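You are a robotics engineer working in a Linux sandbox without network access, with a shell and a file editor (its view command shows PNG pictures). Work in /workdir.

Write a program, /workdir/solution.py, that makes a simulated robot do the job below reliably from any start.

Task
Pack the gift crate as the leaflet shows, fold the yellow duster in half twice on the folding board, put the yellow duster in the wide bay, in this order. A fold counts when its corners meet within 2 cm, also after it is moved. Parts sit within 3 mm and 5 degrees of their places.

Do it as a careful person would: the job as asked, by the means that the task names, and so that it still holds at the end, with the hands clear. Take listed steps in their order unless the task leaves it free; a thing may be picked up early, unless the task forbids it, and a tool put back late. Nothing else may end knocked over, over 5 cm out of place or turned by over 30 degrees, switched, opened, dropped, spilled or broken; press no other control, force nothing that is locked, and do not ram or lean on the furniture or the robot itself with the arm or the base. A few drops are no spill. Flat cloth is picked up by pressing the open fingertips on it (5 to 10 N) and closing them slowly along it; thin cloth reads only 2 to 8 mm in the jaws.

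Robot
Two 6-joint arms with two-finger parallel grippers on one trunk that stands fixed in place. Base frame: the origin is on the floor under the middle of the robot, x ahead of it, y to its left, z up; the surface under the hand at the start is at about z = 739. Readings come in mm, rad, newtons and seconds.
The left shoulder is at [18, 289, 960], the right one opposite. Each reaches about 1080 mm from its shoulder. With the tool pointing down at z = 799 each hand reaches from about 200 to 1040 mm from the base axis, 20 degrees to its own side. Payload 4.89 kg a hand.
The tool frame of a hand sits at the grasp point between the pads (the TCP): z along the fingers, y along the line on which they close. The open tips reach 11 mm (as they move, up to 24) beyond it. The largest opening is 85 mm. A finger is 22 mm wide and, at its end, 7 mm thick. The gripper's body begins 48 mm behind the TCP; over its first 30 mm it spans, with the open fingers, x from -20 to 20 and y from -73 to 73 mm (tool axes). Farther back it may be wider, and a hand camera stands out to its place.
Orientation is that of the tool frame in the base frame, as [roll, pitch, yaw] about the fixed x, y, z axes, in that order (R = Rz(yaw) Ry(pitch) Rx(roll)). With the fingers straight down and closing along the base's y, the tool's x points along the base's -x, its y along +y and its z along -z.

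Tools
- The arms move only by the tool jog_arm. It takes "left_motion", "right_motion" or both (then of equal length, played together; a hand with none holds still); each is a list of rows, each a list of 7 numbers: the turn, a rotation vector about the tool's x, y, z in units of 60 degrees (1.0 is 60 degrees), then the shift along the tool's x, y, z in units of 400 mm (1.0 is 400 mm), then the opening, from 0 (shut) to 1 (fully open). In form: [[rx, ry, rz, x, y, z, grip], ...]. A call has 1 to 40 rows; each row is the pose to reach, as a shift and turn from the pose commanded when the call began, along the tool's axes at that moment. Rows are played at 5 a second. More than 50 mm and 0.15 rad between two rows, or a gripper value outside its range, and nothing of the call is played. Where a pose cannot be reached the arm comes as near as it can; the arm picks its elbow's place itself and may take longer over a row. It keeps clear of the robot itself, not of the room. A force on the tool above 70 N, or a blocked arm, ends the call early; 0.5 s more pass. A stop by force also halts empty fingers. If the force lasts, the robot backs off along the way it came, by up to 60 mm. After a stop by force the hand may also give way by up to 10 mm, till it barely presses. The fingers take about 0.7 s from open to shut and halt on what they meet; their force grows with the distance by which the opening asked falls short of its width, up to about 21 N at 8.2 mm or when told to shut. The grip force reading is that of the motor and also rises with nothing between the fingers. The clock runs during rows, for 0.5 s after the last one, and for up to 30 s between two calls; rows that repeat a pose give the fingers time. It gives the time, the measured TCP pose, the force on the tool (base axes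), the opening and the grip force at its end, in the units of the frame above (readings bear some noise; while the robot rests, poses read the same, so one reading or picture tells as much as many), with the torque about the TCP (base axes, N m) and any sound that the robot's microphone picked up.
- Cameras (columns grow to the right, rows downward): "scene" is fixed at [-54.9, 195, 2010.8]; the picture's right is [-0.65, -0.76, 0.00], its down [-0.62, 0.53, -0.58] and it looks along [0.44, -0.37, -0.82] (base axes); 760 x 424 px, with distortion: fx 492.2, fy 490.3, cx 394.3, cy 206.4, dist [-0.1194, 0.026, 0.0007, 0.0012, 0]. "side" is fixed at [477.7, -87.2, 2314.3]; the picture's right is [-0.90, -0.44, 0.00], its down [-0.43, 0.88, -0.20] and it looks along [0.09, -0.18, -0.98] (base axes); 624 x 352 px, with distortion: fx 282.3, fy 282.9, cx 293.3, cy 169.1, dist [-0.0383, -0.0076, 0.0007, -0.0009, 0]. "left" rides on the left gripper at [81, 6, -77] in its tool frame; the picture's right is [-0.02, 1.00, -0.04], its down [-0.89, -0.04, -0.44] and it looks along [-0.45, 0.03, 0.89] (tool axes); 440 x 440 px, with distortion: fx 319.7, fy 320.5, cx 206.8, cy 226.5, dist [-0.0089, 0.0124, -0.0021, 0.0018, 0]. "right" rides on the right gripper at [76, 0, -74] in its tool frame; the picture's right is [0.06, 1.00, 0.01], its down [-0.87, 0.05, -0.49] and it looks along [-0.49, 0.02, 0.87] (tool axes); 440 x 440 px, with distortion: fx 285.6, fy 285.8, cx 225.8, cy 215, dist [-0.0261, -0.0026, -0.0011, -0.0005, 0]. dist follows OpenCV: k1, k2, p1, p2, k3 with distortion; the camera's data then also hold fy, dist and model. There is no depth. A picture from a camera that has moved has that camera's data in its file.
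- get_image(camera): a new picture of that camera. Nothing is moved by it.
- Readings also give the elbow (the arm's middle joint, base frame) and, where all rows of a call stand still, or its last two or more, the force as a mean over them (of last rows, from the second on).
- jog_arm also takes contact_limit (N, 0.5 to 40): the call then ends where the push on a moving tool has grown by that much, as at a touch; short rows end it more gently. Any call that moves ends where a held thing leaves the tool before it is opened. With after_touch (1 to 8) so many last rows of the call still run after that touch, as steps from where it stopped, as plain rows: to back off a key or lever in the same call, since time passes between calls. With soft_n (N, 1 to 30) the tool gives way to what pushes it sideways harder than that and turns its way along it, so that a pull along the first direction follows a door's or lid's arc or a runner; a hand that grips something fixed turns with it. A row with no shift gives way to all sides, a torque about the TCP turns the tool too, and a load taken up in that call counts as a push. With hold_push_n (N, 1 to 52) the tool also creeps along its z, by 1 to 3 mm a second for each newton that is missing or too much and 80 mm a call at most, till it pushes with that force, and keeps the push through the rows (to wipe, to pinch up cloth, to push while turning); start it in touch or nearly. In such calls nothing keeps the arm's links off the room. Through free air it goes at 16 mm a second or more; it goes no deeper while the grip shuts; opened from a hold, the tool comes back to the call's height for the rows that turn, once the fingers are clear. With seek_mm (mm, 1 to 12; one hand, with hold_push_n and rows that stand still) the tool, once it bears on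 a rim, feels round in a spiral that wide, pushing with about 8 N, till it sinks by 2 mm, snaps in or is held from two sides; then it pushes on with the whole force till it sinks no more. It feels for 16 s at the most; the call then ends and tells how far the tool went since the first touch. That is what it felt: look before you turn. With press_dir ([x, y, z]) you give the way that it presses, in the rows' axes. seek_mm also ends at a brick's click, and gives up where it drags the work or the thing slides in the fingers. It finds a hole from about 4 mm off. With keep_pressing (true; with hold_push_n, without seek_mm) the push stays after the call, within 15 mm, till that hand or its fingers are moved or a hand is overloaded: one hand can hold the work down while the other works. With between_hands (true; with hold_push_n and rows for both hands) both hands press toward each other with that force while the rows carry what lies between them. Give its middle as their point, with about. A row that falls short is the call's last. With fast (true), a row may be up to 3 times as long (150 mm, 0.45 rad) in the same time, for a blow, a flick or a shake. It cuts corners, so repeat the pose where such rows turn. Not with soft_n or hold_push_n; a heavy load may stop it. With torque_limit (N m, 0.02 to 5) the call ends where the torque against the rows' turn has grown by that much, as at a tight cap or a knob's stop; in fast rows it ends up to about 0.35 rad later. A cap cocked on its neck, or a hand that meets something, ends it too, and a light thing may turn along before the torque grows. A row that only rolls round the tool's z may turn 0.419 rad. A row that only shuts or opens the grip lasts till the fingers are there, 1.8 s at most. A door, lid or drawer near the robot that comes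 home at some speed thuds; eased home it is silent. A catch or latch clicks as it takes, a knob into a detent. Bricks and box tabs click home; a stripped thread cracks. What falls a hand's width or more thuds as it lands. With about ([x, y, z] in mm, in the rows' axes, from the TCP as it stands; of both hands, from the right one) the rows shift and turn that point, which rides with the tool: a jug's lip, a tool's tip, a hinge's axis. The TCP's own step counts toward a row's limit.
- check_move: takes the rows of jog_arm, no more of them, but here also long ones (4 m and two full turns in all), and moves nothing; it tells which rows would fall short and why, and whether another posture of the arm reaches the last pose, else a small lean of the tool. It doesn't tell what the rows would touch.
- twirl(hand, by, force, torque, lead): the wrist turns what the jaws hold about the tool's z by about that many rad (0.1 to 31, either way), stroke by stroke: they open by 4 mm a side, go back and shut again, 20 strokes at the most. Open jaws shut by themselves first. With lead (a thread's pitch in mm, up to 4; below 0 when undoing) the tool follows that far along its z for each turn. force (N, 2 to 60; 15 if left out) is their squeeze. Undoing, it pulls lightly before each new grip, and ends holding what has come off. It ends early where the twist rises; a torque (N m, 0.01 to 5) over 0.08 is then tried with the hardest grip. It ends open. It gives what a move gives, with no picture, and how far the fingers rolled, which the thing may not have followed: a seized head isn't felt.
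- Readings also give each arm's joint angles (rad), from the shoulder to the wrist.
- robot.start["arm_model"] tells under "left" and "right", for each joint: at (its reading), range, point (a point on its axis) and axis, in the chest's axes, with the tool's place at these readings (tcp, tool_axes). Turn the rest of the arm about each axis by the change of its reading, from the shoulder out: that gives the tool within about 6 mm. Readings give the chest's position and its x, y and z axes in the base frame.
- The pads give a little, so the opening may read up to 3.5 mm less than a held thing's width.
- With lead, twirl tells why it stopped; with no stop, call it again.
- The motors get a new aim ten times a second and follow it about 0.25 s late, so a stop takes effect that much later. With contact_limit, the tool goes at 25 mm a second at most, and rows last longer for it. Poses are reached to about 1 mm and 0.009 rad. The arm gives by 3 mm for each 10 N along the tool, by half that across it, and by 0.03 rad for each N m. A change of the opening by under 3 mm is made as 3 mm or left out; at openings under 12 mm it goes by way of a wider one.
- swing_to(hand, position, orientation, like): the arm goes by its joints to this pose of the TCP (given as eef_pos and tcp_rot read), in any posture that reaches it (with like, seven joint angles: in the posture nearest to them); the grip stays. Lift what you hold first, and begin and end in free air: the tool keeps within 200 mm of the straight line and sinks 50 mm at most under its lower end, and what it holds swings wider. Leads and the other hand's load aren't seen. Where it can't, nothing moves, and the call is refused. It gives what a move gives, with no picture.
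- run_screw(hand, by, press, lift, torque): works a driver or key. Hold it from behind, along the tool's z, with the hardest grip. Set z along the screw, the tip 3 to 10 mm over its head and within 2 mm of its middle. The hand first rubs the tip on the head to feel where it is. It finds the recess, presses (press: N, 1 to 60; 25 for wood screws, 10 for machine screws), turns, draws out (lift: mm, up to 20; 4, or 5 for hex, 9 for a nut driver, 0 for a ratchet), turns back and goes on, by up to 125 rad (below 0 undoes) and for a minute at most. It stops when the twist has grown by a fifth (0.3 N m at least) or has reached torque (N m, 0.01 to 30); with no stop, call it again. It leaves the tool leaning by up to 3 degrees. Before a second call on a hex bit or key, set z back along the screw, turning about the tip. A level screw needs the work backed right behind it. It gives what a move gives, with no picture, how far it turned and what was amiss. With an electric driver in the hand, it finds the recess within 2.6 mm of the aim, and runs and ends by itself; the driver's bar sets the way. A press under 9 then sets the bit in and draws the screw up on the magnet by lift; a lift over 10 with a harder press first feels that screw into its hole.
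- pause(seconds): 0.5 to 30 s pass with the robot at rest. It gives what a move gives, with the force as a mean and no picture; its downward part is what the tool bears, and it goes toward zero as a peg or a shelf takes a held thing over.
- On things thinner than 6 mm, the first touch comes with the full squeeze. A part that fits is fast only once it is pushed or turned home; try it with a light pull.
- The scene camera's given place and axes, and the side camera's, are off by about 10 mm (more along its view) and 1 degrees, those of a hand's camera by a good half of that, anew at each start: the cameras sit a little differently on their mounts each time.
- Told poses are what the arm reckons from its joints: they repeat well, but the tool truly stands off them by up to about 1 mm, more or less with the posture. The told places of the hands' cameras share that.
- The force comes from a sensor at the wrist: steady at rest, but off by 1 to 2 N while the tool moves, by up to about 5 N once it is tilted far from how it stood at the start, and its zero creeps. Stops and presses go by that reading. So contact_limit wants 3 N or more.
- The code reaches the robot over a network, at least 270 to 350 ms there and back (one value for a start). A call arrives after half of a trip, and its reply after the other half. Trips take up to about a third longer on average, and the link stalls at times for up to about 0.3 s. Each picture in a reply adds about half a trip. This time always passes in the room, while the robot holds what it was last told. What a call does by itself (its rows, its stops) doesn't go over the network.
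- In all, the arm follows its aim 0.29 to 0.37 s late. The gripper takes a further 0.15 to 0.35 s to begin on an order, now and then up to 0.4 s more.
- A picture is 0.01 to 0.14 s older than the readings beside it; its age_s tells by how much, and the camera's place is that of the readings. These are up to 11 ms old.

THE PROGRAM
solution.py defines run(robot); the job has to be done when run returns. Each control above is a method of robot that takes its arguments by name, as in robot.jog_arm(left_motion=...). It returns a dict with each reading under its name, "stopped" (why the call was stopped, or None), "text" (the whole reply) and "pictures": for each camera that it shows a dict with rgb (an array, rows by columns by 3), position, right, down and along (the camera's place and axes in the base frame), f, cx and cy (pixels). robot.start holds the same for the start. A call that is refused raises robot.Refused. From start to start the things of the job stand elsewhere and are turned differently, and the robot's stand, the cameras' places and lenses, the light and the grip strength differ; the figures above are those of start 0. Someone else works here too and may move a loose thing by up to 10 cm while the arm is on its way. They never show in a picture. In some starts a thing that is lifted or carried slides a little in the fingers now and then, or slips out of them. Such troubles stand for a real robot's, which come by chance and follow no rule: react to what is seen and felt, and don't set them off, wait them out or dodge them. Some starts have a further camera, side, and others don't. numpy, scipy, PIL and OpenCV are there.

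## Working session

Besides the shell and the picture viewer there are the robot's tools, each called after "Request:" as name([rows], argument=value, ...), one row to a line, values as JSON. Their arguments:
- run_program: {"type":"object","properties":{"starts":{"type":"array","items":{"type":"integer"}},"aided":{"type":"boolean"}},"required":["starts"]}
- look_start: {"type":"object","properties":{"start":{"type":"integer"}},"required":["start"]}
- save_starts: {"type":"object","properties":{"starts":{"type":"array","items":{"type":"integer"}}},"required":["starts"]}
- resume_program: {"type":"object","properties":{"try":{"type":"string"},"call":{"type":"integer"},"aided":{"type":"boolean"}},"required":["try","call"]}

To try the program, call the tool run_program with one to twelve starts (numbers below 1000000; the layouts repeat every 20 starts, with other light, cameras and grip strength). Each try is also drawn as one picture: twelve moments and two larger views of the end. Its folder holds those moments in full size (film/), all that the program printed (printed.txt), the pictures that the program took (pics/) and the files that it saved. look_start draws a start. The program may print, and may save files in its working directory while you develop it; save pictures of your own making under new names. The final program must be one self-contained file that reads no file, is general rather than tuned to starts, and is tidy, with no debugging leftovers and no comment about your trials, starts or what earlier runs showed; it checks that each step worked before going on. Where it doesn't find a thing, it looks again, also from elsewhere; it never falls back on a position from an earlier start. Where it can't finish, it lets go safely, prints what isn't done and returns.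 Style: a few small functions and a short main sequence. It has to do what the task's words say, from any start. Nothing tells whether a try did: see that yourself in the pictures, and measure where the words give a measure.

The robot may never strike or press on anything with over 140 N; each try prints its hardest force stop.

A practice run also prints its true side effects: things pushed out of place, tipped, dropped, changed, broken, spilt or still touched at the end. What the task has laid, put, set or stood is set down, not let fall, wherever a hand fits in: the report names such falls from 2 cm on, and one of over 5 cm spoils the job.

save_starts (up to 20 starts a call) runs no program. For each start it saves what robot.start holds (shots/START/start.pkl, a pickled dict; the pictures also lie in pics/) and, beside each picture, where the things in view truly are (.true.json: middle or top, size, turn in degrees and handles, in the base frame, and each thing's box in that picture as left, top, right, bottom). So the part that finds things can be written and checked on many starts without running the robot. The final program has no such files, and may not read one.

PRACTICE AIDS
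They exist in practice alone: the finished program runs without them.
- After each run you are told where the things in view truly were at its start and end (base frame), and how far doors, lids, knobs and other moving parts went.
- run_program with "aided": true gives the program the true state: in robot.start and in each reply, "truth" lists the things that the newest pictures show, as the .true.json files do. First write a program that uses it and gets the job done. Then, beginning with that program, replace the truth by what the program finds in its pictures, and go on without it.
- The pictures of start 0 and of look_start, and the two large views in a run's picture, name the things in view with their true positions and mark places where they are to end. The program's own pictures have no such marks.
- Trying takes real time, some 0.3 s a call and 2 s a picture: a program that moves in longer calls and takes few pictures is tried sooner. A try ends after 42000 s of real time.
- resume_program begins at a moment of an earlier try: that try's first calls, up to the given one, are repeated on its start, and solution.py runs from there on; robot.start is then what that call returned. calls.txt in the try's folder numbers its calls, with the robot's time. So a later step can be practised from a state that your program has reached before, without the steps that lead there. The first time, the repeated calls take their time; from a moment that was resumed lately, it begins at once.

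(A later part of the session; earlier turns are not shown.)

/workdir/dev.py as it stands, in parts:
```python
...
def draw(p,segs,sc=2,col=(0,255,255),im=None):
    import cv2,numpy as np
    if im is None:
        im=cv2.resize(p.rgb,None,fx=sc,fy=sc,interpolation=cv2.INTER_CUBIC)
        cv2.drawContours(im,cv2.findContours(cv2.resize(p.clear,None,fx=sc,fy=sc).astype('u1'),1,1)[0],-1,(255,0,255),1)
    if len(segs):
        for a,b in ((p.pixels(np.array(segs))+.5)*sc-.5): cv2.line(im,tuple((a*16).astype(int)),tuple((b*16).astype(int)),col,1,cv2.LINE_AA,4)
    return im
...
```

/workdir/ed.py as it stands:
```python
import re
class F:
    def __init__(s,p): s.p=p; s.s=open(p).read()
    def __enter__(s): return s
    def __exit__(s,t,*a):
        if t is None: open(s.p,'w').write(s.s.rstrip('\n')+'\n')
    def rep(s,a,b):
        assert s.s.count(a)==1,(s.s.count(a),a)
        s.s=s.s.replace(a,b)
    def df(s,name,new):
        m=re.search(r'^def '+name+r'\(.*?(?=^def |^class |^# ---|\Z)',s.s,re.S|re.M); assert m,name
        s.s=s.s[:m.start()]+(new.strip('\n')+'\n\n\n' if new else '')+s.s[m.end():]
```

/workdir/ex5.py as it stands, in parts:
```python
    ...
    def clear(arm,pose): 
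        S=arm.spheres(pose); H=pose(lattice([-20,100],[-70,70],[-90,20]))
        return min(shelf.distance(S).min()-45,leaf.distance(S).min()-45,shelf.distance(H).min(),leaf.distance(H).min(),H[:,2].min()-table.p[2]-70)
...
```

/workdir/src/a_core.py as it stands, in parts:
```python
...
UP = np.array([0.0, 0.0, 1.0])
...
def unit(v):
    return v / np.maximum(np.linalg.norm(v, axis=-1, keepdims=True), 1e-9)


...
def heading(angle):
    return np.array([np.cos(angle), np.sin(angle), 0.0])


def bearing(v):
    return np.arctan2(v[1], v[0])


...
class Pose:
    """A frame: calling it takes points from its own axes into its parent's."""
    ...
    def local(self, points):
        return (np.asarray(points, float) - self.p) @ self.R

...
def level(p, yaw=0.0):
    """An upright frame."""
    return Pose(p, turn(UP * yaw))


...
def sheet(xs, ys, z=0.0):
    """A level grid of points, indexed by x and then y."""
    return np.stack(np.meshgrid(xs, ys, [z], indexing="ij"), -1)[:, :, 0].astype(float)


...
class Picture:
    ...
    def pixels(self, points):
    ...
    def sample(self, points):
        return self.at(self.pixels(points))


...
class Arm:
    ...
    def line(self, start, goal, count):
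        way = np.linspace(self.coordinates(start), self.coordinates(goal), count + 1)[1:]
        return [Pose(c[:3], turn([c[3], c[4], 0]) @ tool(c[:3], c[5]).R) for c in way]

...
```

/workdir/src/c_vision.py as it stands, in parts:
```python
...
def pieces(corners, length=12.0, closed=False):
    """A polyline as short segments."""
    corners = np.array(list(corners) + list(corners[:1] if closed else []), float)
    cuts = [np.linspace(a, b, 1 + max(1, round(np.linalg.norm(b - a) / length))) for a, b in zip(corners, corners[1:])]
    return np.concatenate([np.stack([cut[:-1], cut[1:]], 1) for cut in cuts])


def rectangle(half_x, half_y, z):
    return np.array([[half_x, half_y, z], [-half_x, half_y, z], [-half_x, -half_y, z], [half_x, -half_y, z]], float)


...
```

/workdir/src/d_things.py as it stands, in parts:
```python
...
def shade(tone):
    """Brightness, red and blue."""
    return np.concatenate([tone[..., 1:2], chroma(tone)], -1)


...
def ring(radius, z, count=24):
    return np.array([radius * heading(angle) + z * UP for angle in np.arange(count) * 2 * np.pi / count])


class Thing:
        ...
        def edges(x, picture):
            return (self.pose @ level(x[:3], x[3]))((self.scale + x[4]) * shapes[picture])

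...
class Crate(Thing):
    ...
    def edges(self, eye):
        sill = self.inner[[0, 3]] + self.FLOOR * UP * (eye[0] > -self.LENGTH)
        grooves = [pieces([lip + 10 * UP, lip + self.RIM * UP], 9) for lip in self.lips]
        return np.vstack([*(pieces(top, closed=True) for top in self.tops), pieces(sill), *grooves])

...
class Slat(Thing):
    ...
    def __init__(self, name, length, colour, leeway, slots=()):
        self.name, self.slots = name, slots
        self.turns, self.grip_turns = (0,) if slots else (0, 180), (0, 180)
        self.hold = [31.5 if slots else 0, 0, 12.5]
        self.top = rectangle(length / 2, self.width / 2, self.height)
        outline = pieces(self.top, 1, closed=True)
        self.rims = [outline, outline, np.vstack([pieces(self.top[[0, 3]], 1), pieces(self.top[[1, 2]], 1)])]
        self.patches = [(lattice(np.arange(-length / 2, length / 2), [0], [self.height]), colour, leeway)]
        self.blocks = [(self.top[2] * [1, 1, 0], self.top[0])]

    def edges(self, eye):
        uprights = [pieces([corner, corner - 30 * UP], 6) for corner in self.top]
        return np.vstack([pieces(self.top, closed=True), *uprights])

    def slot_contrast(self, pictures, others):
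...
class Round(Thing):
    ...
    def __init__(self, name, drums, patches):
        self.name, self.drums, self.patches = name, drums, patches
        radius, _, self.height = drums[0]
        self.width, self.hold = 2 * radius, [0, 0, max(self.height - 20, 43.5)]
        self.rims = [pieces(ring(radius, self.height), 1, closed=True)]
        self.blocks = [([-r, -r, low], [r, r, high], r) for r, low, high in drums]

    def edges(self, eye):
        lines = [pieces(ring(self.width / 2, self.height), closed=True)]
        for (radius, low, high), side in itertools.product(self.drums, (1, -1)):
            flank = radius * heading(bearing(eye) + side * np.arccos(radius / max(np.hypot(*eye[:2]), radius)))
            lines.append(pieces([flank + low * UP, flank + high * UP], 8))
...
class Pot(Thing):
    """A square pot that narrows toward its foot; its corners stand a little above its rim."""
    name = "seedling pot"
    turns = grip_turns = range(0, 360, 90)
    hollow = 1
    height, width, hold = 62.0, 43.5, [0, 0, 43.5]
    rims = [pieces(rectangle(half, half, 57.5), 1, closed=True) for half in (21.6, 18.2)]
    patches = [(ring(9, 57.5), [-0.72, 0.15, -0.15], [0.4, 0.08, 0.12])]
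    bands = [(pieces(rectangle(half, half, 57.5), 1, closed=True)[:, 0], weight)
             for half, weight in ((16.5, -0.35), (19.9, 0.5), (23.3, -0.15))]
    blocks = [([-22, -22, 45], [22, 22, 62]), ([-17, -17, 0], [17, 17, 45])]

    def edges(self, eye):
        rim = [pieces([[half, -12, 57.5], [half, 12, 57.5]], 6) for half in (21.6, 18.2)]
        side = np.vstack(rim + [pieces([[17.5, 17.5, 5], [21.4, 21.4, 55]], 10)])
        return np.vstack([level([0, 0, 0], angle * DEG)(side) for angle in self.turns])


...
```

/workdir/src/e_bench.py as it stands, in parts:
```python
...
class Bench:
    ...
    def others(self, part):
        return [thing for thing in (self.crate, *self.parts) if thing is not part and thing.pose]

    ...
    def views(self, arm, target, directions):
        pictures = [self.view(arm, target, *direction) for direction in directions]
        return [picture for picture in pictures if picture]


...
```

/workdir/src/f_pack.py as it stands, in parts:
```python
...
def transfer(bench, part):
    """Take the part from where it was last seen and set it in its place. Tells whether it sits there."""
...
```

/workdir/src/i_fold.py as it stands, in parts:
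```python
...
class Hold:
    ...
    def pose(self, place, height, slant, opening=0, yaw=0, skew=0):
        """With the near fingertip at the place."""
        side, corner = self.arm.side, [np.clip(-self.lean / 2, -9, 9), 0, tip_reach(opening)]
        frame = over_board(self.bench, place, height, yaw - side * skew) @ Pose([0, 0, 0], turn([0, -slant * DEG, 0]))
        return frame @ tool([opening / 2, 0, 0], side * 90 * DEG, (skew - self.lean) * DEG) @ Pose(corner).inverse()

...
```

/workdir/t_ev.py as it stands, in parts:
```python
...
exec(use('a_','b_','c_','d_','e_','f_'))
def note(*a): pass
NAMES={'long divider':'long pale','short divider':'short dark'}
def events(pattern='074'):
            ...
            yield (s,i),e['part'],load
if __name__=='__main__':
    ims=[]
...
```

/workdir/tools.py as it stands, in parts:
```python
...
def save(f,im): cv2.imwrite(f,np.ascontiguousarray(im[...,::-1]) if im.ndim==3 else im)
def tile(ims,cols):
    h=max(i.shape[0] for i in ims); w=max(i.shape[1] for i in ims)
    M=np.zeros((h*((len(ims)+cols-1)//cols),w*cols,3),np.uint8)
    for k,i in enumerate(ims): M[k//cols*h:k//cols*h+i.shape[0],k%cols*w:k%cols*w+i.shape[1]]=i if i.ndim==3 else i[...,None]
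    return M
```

View /workdir/v/a.png

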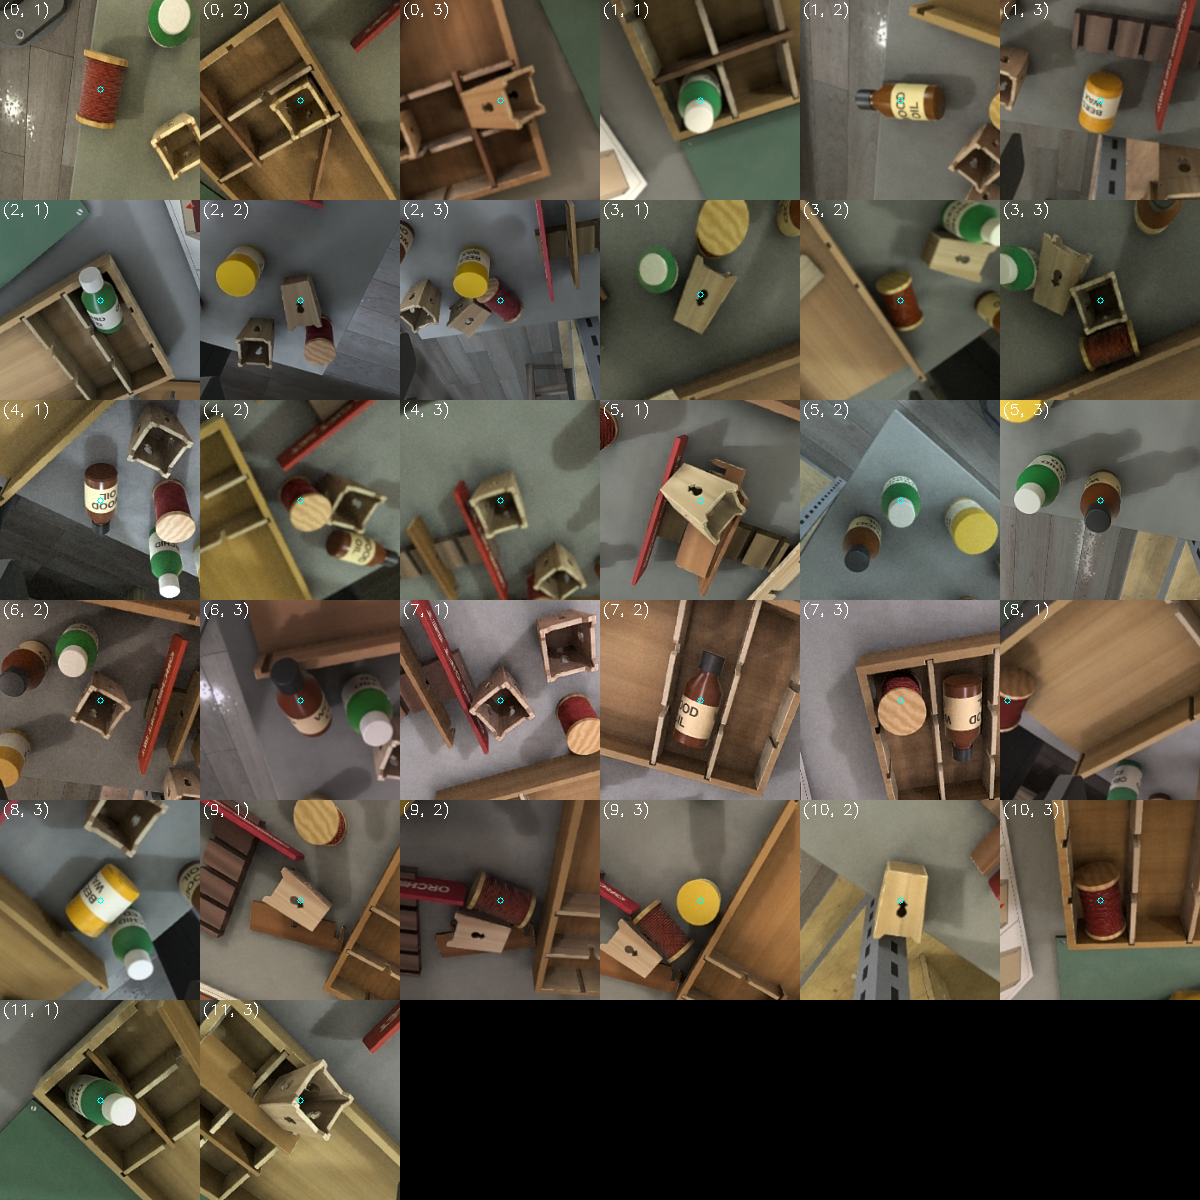

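```bash
cd /workdir
cat > t_vol.py <<'EOF'
from t_ev import *
def edge_tensors(picture):
    dy, dx = np.gradient(picture.tone, axis=(0, 1))
    xx, yy, xy = (dx * dx).sum(-1), (dy * dy).sum(-1), (dx * dy).sum(-1)
    c, s = (cv2.GaussianBlur(run / (xx + yy + 0.004), (0, 0), 0.7)[..., None, None] for run in (yy - xx, -2 * xy))
    x, y = np.moveaxis((np.indices(xx.shape)[::-1].transpose(1,2,0) - picture.centre) / picture.focal, -1, 0)[..., None]
    right, down, along = picture.pose.R.T
    a, b = right - x * along, down - y * along
    o=lambda u,v:u[...,None]*v[...,None,:]
    return np.float32(c * (o(a,a)-o(b,b)) + s * (o(a,b)+o(b,a))).reshape(*xx.shape,9)
def volume(pics,frame,half=170,cell=2.0):
    g=sheet(np.arange(-half,half,cell),np.arange(-half,half,cell)); T=[edge_tensors(p) for p in pics]; out=[]
    for z in np.arange(0,100,cell):
        S=[]
        for p,t in zip(pics,T):
            px=np.float32(p.pixels(frame(g+z*UP))); S.append((cv2.remap(t,px,None,cv2.INTER_LINEAR),cv2.remap(p.clear,px,None,cv2.INTER_NEAREST)))
        out.append(np.float32(sum(v*c[...,None] for v,c in S)/np.maximum(sum(c for _,c in S),len(pics)/2)[...,None]))
    return np.stack(out,2)
if __name__=='__main__':
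  ims=[]
  for key,k,load in events():
    if key not in eval(sys.argv[1]): continue
    b,part,pics,T,e=load(globals()); F=b.table@level([*b.table.local(e['lost'])[:2],0]); t=time.time(); V=volume(pics,F); t1=time.time()
    n=np.linalg.norm(V,axis=-1); lam=np.zeros(n.shape); m=n>.25; lam[m]=np.linalg.eigvalsh(V[m].reshape(-1,3,3))[:,2]; print(key,part.name,t1-t,time.time()-t1,m.mean(),(lam>.5).sum(),(lam>.7).sum())
    l=lam[:,:,2:]; im=cv2.applyColorMap(np.uint8(l.argmax(2)*5),cv2.COLORMAP_TURBO)[...,::-1]*np.clip((l.max(2)-.3)/.5,0,1)[...,None]
    im=cv2.resize(np.uint8(np.clip(im*1.3,0,255))[::-1,::-1],None,fx=2,fy=2,interpolation=0); c=F.local(T['centre']); cv2.circle(im,(int(170-c[1]),int(170-c[0])),3,(255,255,255),-1); ims.append(im)
  save('v/a.png',tile(ims,3))
EOF
python3 t_vol.py '[(0,0),(0,3),(1,2),(2,0),(3,2),(5,0)]'
```

```text
(0, 0) short divider 1.8383080959320068 0.315568208694458 0.4314878892733564 75546 15585
(0, 3) seedling pot 1.7806737422943115 0.28664588928222656 0.3952228373702422 64077 12676
(1, 2) oil bottle 1.6739845275878906 0.2863502502441406 0.37823391003460205 64128 15864
(2, 0) short divider 1.480750322341919 0.34406471252441406 0.4791051903114187 107250 27682
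(3, 2) twine spool 1.7744567394256592 0.29338812828063965 0.4040186851211073 66615 14858
(5, 0) long divider 1.6165239810943604 0.27997350692749023 0.3963231833910035 76905 14646
```

View /workdir/v/a.png

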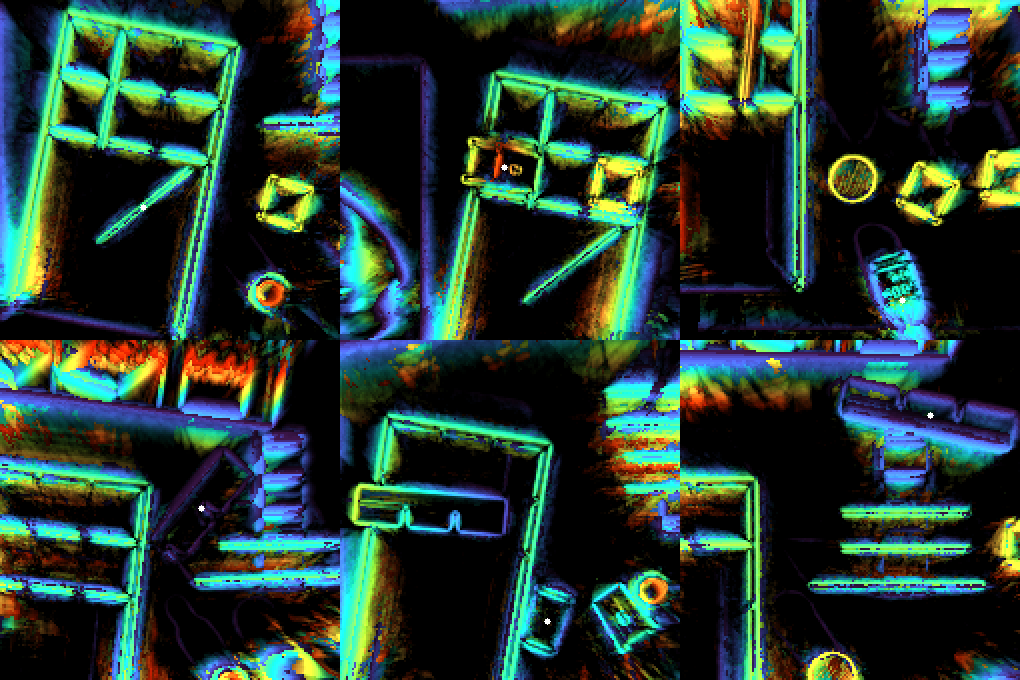

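```bash
cd /workdir && cat > t_rack.py <<'EOF'
from t_vol import *
for key,k,load in events():
    if key not in [(0,4),(1,3),(9,1),(10,0),(7,4),(2,4),(8,0),(4,3)]: continue
    b,part,pics,T,e=load(globals()); F=b.table@level([104,-509,0]); V=volume(pics,F,120,1.0)
    yy=V[:,105:135,:30,4].mean(1); z=yy.mean(0).argmax(); z=np.sort(yy,0)[-20:].mean(0).argmax(); prof=yy[:,z]; pk=[i-120 for i in range(1,239) if prof[i]>.55 and prof[i]>=prof[i-1] and prof[i]>prof[i+1]]
    xx=V[50:190,:,z,0].mean(0); py=[i-120 for i in range(80,160) if xx[i]>.35 and xx[i]>=xx[i-1] and xx[i]>xx[i+1]]
    print(key,round(b.crate.scale,2),'z',z,pk,py,round(b.crate.pose.p[2]-b.table.p[2],1))
EOF
python3 t_rack.py
```

```text
(0, 4) 1.0 z 16 [-78, -71, -65, -38, -31, -3, 3, 31, 37, 65, 71, 77] [-23, 21, 32] 0.6
(1, 3) 1.04 z 17 [-82, -75, -69, -40, -33, -4, 2, 31, 67, 73] [] 0.7
(2, 4) 0.97 z 16 [-77, -70, -64, -39, -8, -4, 2, 29, 35, 62, 68] [] 0.4
(4, 3) 1.02 z 17 [-73, -38, -32, -4, 32, 38, 67, 73] [] 0.9
(7, 4) 1.03 z 15 [-3, 4, 32, 38, 67, 73, 80] [] -1.2
(8, 0) 1.1 z 17 [-6, 32, 39, 70, 76, 82] [] -1.0
(9, 1) 1.0 z 16 [-79, -72, -70, -63, -38, -32, -4, 2, 30, 36, 64, 70, 77] [] 0.1
(10, 0) 1.08 z 17 [-87, -80, -73, -43, -36, -7, 31, 67, 74, 81] [] -0.5
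```

```bash
cd /workdir && cp -r src src_073 && cat > src/f_stray.py <<'EOF'


# ---------------------------------------------------------------- finding a part that has strayed or fallen

def edge_tensors(picture):
    """Per pixel: a flattened matrix E, where d E d tells how well its edge runs along a direction d; and its shade."""
    dy, dx = np.gradient(picture.tone, axis=(0, 1))
    xx, yy, xy = (dx * dx).sum(-1), (dy * dy).sum(-1), (dx * dy).sum(-1)
    run = np.stack([yy - xx, -2 * xy, -2 * xy, xx - yy], -1) / (xx + yy + K.get('eps',0.002))[..., None]
    run = cv2.GaussianBlur(run, (0, 0), 0.7) - K.get('sub',0.7) * cv2.GaussianBlur(run, (0, 0), 4)
    slopes = (np.indices(xx.shape[::-1]).T - picture.centre) / picture.focal
    onto = picture.pose.R.T[:2] - slopes[..., None] * picture.pose.R[:, 2]
    tensors = onto.swapaxes(2, 3) @ run.reshape(*xx.shape, 2, 2) @ onto
    return np.float32(np.concatenate([tensors.reshape(*xx.shape, 9), shade(picture.tone - picture.owner.grey)], -1))


class Scan:
    """The edges in space that several pictures agree on, less those of the known things, and the mean shades."""
    CELL, HALF, HEIGHT = 2.0, 220, 110

    def __init__(self, pictures, middle, known):
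        ground = middle + sheet(*[np.arange(-self.HALF, self.HALF, self.CELL)] * 2)
        self.origin, views, layers = ground[0, 0], [], []
        for picture in pictures:
            news = picture.clear.copy()
            for thing in known:
                lines = picture.pixels(thing.pose(thing.scale * thing.edges(thing.pose.local(picture.pose.p))))
                cv2.polylines(news, lines.round().astype(np.int32), False, 0, K.get('th',4))
            weights = np.dstack([news, picture.clear])
            views.append(np.dstack([edge_tensors(picture) * weights.repeat([9, 3], -1), weights]))
        for z in np.arange(0, self.HEIGHT, self.CELL):
            total = sum(cv2.remap(view, np.float32(picture.pixels(ground + z * UP)), None, cv2.INTER_LINEAR)
                        for picture, view in zip(pictures, views))
            layers.append(total[..., :12] / np.maximum(total[..., 12:], [K.get('den',.6) * len(pictures), 1]).repeat([9, 3], -1).astype('f'))
        self.cells = np.stack(layers, 2)

    def match(self, part, turns, places):
        """How well the part fits in each of many poses."""
        def read(points):
            index = ((part.scale * points) @ turns.swapaxes(1, 2) + places[:, None] - self.origin) / self.CELL
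            inside = np.clip(index, 0, np.subtract(self.cells.shape[:3], 1))
            return self.cells[tuple(np.moveaxis(inside.round().astype(int), -1, 0))], np.abs(index - inside).max(-1)

        cells, outside = read(part.wires.mean(1))
        run = np.float32(unit(part.wires[:, 1] - part.wires[:, 0]) @ turns.swapaxes(1, 2))
        along = np.einsum("nmi,nmij,nmj->nm", run, cells[..., :9].reshape(*run.shape, 3), run)
        score = along.mean(1) - 0.1 * outside.max(1)
        for points, colour, leeway in part.cores:
            score -= K.get('col',0.02) * np.minimum((((read(points)[0][..., 9:].mean(1) - colour) / leeway) ** 2).sum(-1), 12)
        return score

    def guesses(self, part, random, count):
        """Poses that lay one of the part's edges along one that was seen."""
        strength = np.linalg.norm(self.cells[..., :9], axis=-1)
        index = np.argwhere(strength > np.maximum(0.4, 0.85 * ndimage.maximum_filter(strength, 3)))
        index = index[random.integers(len(index), size=count)]
        seen = np.linalg.eigh(self.cells[tuple(index.T)][:, :9].reshape(-1, 3, 3))[1][..., 2]
        wires = part.scale * part.wires[random.integers(len(part.wires), size=count)]
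        turns = Rotation.from_quat(random.normal(size=(count, 4)))
        run = turns.apply(unit(wires[:, 1] - wires[:, 0]))
        turns = Rotation.from_rotvec(np.pi * unit(run + seen)) * turns
        return turns.as_matrix(), self.origin + self.CELL * index - turns.apply(wires.mean(1))

    def find(self, part):
        """The likeliest poses of the part: many guesses are shaken, and the better ones are kept."""
        random, middle = np.random.default_rng(0), part.scale * part.height / 2 * UP
        turns, places = self.guesses(part, random, K.get('n',200000))
        scores = np.concatenate([self.match(part, *some) for some in zip(np.split(turns, 40), np.split(places, 40))])
        for count, shake in ((2000, 3), (1000, 3), (500, 2), (500, 2), (300, 2), (300, 1.5), (200, 1), (100, 1), (100, 0.5)):
            turns, places, scores = (values[np.argsort(-scores)[:count]] for values in (turns, places, scores))
            for _ in range(20):
                twist, shift = shake * random.normal(size=(2, count, 3)) * (random.random((2, count, 3)) < 0.6)
                turned = turns @ Rotation.from_rotvec(twist / 35).as_matrix()
                moved = places + (turns - turned) @ middle + np.einsum("nij,nj->ni", turns, shift)
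                better = (tried := self.match(part, turned, moved)) > scores
                turns[better], places[better], scores[better] = turned[better], moved[better], tried[better]
        return [(scores[i], Pose(places[i], turns[i])) for i in np.argsort(-scores)]
EOF
python3 - <<'EOF'
from ed import F
with F('src/d_things.py') as f:
    f.rep('''        self.blocks = [(self.top[2] * [1, 1, 0], self.top[0])]
''','''        self.blocks = [(self.top[2] * [1, 1, 0], self.top[0])]
        faces = [rectangle(length / 2, self.height / 2, side * self.width / 2)[:, [0, 2, 1]] + self.height / 2 * UP
                 for side in (1, -1)]
        self.wires = np.vstack([pieces(face[[k - 1, k]], 20 if k % 2 else 8) for face in faces for k in range(4)])
        self.cores = []
''')
    f.rep('''        self.blocks = [([-r, -r, low], [r, r, high], r) for r, low, high in drums]
''','''        self.blocks = [([-r, -r, low], [r, r, high], r) for r, low, high in drums]
        radius, low, high = drums[-1]
        self.wires = np.vstack([pieces(ring(r, z, round(0.8 * r)), closed=True) for r, *ends in drums for z in ends]
                               + [pieces([foot, foot + high * UP], 30) for foot in ring(radius, 0, 10)])
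        self.cores = []
''')
    f.rep('''    blocks = [([-22, -22, 45], [22, 22, 62]), ([-17, -17, 0], [17, 17, 45])]
''','''    blocks = [([-22, -22, 45], [22, 22, 62]), ([-17, -17, 0], [17, 17, 45])]
    ends = [rectangle(17.5, 17.5, 0), rectangle(21.4, 21.4, 58)]
    wires = np.vstack([pieces(end, closed=True) for end in ends] + [pieces(post) for post in zip(*ends)])
    cores = []
''')
EOF
cat > t_scan.py <<'EOF'
from t_ev import *
import os
K=eval(os.environ.get('K','{}'))
def crop(p,part,pose,c,txt):
    im=draw(p,pose(part.scale*part.wires),1); u,v=np.clip(p.pixels(c).astype(int),100,340); im=im[v-100:v+100,u-100:u+100].copy(); cv2.putText(im,txt,(2,14),0,.5,(255,255,255),1); return im
if __name__=='__main__':
  for key,k,load in events():
    if not eval(sys.argv[1]): continue
    b,part,pics,T,e=load(globals())
    if not T or T['centre'][2]<700: continue
    t=time.time(); S=Scan(pics,b.table([*b.table.local(e['lost'])[:2],0]),b.others(part)); t1=time.time(); R=S.find(part); mid=part.scale*part.height/2*UP
    d=[np.linalg.norm(p(mid)-T['centre']) for s,p in R]; i=next((i for i in range(len(d)) if d[i]<6),None); j=next((i for i in range(len(d)) if d[i]>=6),None)
    ti=lambda p:round(np.degrees(np.arccos(p.R[2,2])))
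    print(key,part.name[:9],'OK ' if i==0 else 'BAD','true','-' if i is None else '%.2f d%.1f t%d/%d'%(R[i][0],d[i],ti(R[i][1]),T['tilt']),'| other','-' if j is None else '%.2f d%d t%d'%(R[j][0],d[j],ti(R[j][1])),'%.0f+%.0fs'%(t1-t,time.time()-t1),flush=True)
EOF
cat > par.sh <<'EOF'
# sh par.sh script 'cond'
export OMP_NUM_THREADS=1 OPENBLAS_NUM_THREADS=1
python3 $1 "key[0]%2==0 and ($2)" > /tmp/p0 2>&1 & python3 $1 "key[0]%2==1 and ($2)" > /tmp/p1 2>&1; wait; cat /tmp/p0 /tmp/p1 | sort -k3,3 -s
EOF
timeout 570 sh par.sh t_scan.py 1
```

```text
                     ~~~~^^^^^^^^^^^^^^^^^^^^^^^^^^^^^^^^^^^^^^^^^^^^^^^^^^^^^^^^^^^^^^^^
                     ~~~~^^^^^^^^^^^^^^^^^^^^^^^^^^^^^^^^^^^^^^^^^^^^^^^^^^^^^^^^^^^^^^^^
NameError: name 'K' is not defined
NameError: name 'K' is not defined
  File "/workdir/t_scan.py", line 11, in <module>
  File "<string>", line 1243, in __init__
  File "/workdir/t_scan.py", line 11, in <module>
  File "<string>", line 1243, in __init__
Traceback (most recent call last):
Traceback (most recent call last):
```

```bash
cd /workdir && sed -i '/^K=eval/d' t_scan.py && sed -i "s/^def note(\*a): pass/import os\nK=eval(os.environ.get('K','{}'))\ndef note(*a): pass/" t_ev.py && timeout 570 sh par.sh t_scan.py 1
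```

```text
(2, 1) feed bott BAD true 0.13 d1.8 t58/61 | other 0.13 d148 t62 2+4s
(1, 1) feed bott OK  true 0.16 d3.2 t5/0 | other 0.16 d129 t84 3+4s
(5, 2) feed bott OK  true 0.18 d0.9 t0/0 | other 0.12 d11 t167 3+4s
(11, 1) feed bott BAD true 0.13 d1.6 t26/27 | other 0.14 d170 t70 2+4s
(6, 0) long divi OK  true 0.39 d4.9 t90/90 | other 0.31 d7 t78 2+3s
(8, 0) long divi BAD true 0.25 d2.0 t114/119 | other 0.25 d36 t46 2+3s
(3, 0) long divi OK  true 0.44 d0.8 t90/88 | other 0.34 d244 t142 3+3s
(5, 0) long divi BAD true 0.25 d2.4 t113/118 | other 0.26 d175 t122 3+3s
(0, 4) name boar OK  true 0.42 d1.0 t92/93 | other 0.25 d7 t86 3+3s
(2, 4) name boar OK  true 0.45 d0.8 t90/90 | other 0.36 d7 t82 3+3s
(4, 4) name boar OK  true 0.43 d1.6 t89/89 | other 0.29 d8 t92 3+3s
(6, 4) name boar BAD true 0.22 d1.7 t177/0 | other 0.36 d111 t82 2+3s
(8, 4) name boar OK  true 0.19 d3.0 t159/25 | other 0.18 d10 t156 3+3s
(10, 4) name boar BAD true 0.19 d2.1 t166/13 | other 0.19 d128 t90 2+3s
(3, 4) name boar OK  true 0.37 d1.7 t90/88 | other 0.32 d174 t85 3+3s
(5, 4) name boar OK  true 0.26 d0.7 t159/21 | other 0.21 d8 t23 3+3s
(7, 4) name boar OK  true 0.20 d3.5 t9/0 | other 0.18 d7 t6 2+3s
(9, 4) name boar OK  true 0.46 d2.0 t94/93 | other 0.36 d6 t75 2+3s
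(11, 4) name boar OK  true 0.22 d1.4 t17/16 | other 0.21 d6 t18 2+3s
(4, 1) oil bottl BAD true 0.11 d2.9 t92/90 | other 0.12 d296 t97 3+4s
(6, 3) oil bottl OK  true 0.11 d3.0 t54/54 | other 0.11 d62 t3 3+4s
(1, 2) oil bottl BAD true - | other 0.13 d20 t94 2+4s
(5, 3) oil bottl BAD true - | other 0.19 d62 t2 3+4s
(7, 2) oil bottl BAD true - | other 0.16 d237 t63 2+4s
(0, 2) seedling  BAD true 0.13 d3.1 t13/0 | other 0.15 d163 t93 3+3s
(0, 3) seedling  BAD true 0.15 d1.4 t51/47 | other 0.18 d190 t90 3+3s
(2, 2) seedling  OK  true 0.21 d1.4 t87/86 | other 0.17 d35 t80 3+3s
(4, 3) seedling  BAD true 0.14 d5.6 t11/0 | other 0.17 d117 t4 2+3s
(6, 2) seedling  BAD true 0.17 d1.8 t2/0 | other 0.20 d199 t90 2+3s
(10, 2) seedling  OK  true 0.19 d4.2 t83/86 | other 0.17 d143 t87 1+3s
(3, 1) seedling  OK  true 0.26 d1.3 t86/86 | other 0.22 d36 t77 3+3s
(3, 3) seedling  BAD true 0.17 d2.9 t2/0 | other 0.21 d252 t70 3+3s
(5, 1) seedling  BAD true 0.17 d4.0 t53/49 | other 0.22 d213 t77 3+3s
(7, 1) seedling  OK  true 0.18 d1.0 t2/0 | other 0.15 d7 t9 2+3s
(9, 1) seedling  OK  true 0.25 d1.8 t84/88 | other 0.20 d39 t80 2+3s
(11, 3) seedling  BAD true 0.17 d2.1 t45/43 | other 0.19 d228 t40 2+3s
(0, 0) short div BAD true 0.19 d0.3 t1/0 | other 0.26 d247 t107 3+3s
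(2, 0) short div OK  true 0.40 d0.9 t90/90 | other 0.33 d133 t90 2+3s
(4, 0) short div BAD true - | other 0.32 d219 t42 3+3s
(10, 0) short div OK  true 0.30 d2.2 t87/90 | other 0.28 d176 t43 2+3s
(1, 0) short div BAD true - | other 0.32 d230 t77 3+3s
(7, 0) short div OK  true 0.39 d2.5 t86/90 | other 0.33 d6 t91 3+3s
(9, 0) short div BAD true - | other 0.33 d216 t140 2+3s
(11, 0) short div BAD true 0.23 d0.9 t152/28 | other 0.27 d187 t46 2+3s
(0, 1) twine spo OK  true 0.16 d1.1 t91/90 | other 0.13 d345 t159 3+3s
(2, 3) twine spo BAD true 0.16 d1.6 t88/90 | other 0.17 d367 t117 3+3s
(4, 2) twine spo OK  true 0.21 d2.9 t4/0 | other 0.18 d300 t74 3+3s
(8, 1) twine spo BAD true - | other 0.14 d384 t103 2+3s
(10, 3) twine spo BAD true 0.13 d4.4 t84/90 | other 0.13 d144 t62 2+3s
(3, 2) twine spo BAD true - | other 0.20 d321 t74 3+3s
(7, 3) twine spo OK  true 0.17 d2.3 t174/180 | other 0.16 d182 t83 2+3s
(9, 2) twine spo BAD true 0.14 d5.4 t97/90 | other 0.14 d7 t84 3+3s
(8, 3) wax jar OK  true 0.21 d0.8 t90/89 | other 0.15 d7 t103 3+3s
(1, 3) wax jar OK  true 0.20 d1.5 t90/89 | other 0.15 d302 t77 2+3s
(9, 3) wax jar OK  true 0.22 d2.0 t0/0 | other 0.16 d6 t10 3+3s
```

```bash
cd /workdir && cat > t_true.py <<'EOF'
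from t_ev import *
out={}
for key,k,load in events():
    if not eval(sys.argv[1]): continue
    b,part,pics,T,e=load(globals())
    if not T or T['centre'][2]<700: continue
    c=np.array(T['centre']); Scan.HALF=100; S=Scan(pics,np.r_[c[:2],b.table.p[2]],b.others(part)); mid=part.scale*part.height/2*UP
    A=np.array([[a,T['tilt'],g] for a in np.arange(0,360,1.5) for g in np.arange(0,360,1.5 if isinstance(part,Slat) else 4)]); R=Rotation.from_euler('ZYZ',A,degrees=True).as_matrix(); P=c-R@mid
    s=np.concatenate([S.match(part,r,p) for r,p in zip(np.split(R,20),np.split(P,20))]); i=s.argmax(); pickle.dump((P[i],R[i]),open(f'cal/true_{key[0]}_{key[1]}.pkl','wb'))
EOF
sh par.sh t_true.py 1; cat > t_side.py <<'EOF'
from t_ev import *
ims=[]
for key,k,load in events():
    if key not in [(0,1),(1,2),(4,1),(1,3),(8,3),(3,1),(9,1),(2,1)]: continue
    b,part,pics,T,e=load(globals()); F=Pose(*pickle.load(open(f'cal/true_{key[0]}_{key[1]}.pkl','rb')))
    p=min([p for p in pics if p.sample(F([[[0,0,30]]]))[1].all()],key=lambda p:abs(unit(F.local(p.pose.p)-30*UP)[2])); eye=F.local(p.pose.p); a=bearing(eye)
    if isinstance(part,Pot): a=round(a/(np.pi/2))*np.pi/2
    side=heading(a+np.pi/2); g=np.arange(100,-10,-1/3)[:,None,None]*UP+np.arange(-40,40,1/3)[None,:,None]*side+isinstance(part,Pot)*19.5*heading(a)
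    im=cv2.remap(p.rgb,np.float32(p.pixels(F(g*part.scale))),None,cv2.INTER_CUBIC); im=np.uint8(np.clip(im*1.4,0,255))
    for z in range(0,100,10): cv2.line(im,(0,300-3*z),(30,300-3*z),(0,255,255)); cv2.putText(im,str(z),(0,298-3*z),0,.35,(255,255,255))
    for x in range(-30,31,10): cv2.line(im,(120+3*x,315),(120+3*x,330),(0,255,255))
    ims.append(im)
save('v/a.png',tile(ims,4))
EOF
python3 t_side.py
```

```text
(no output)
```

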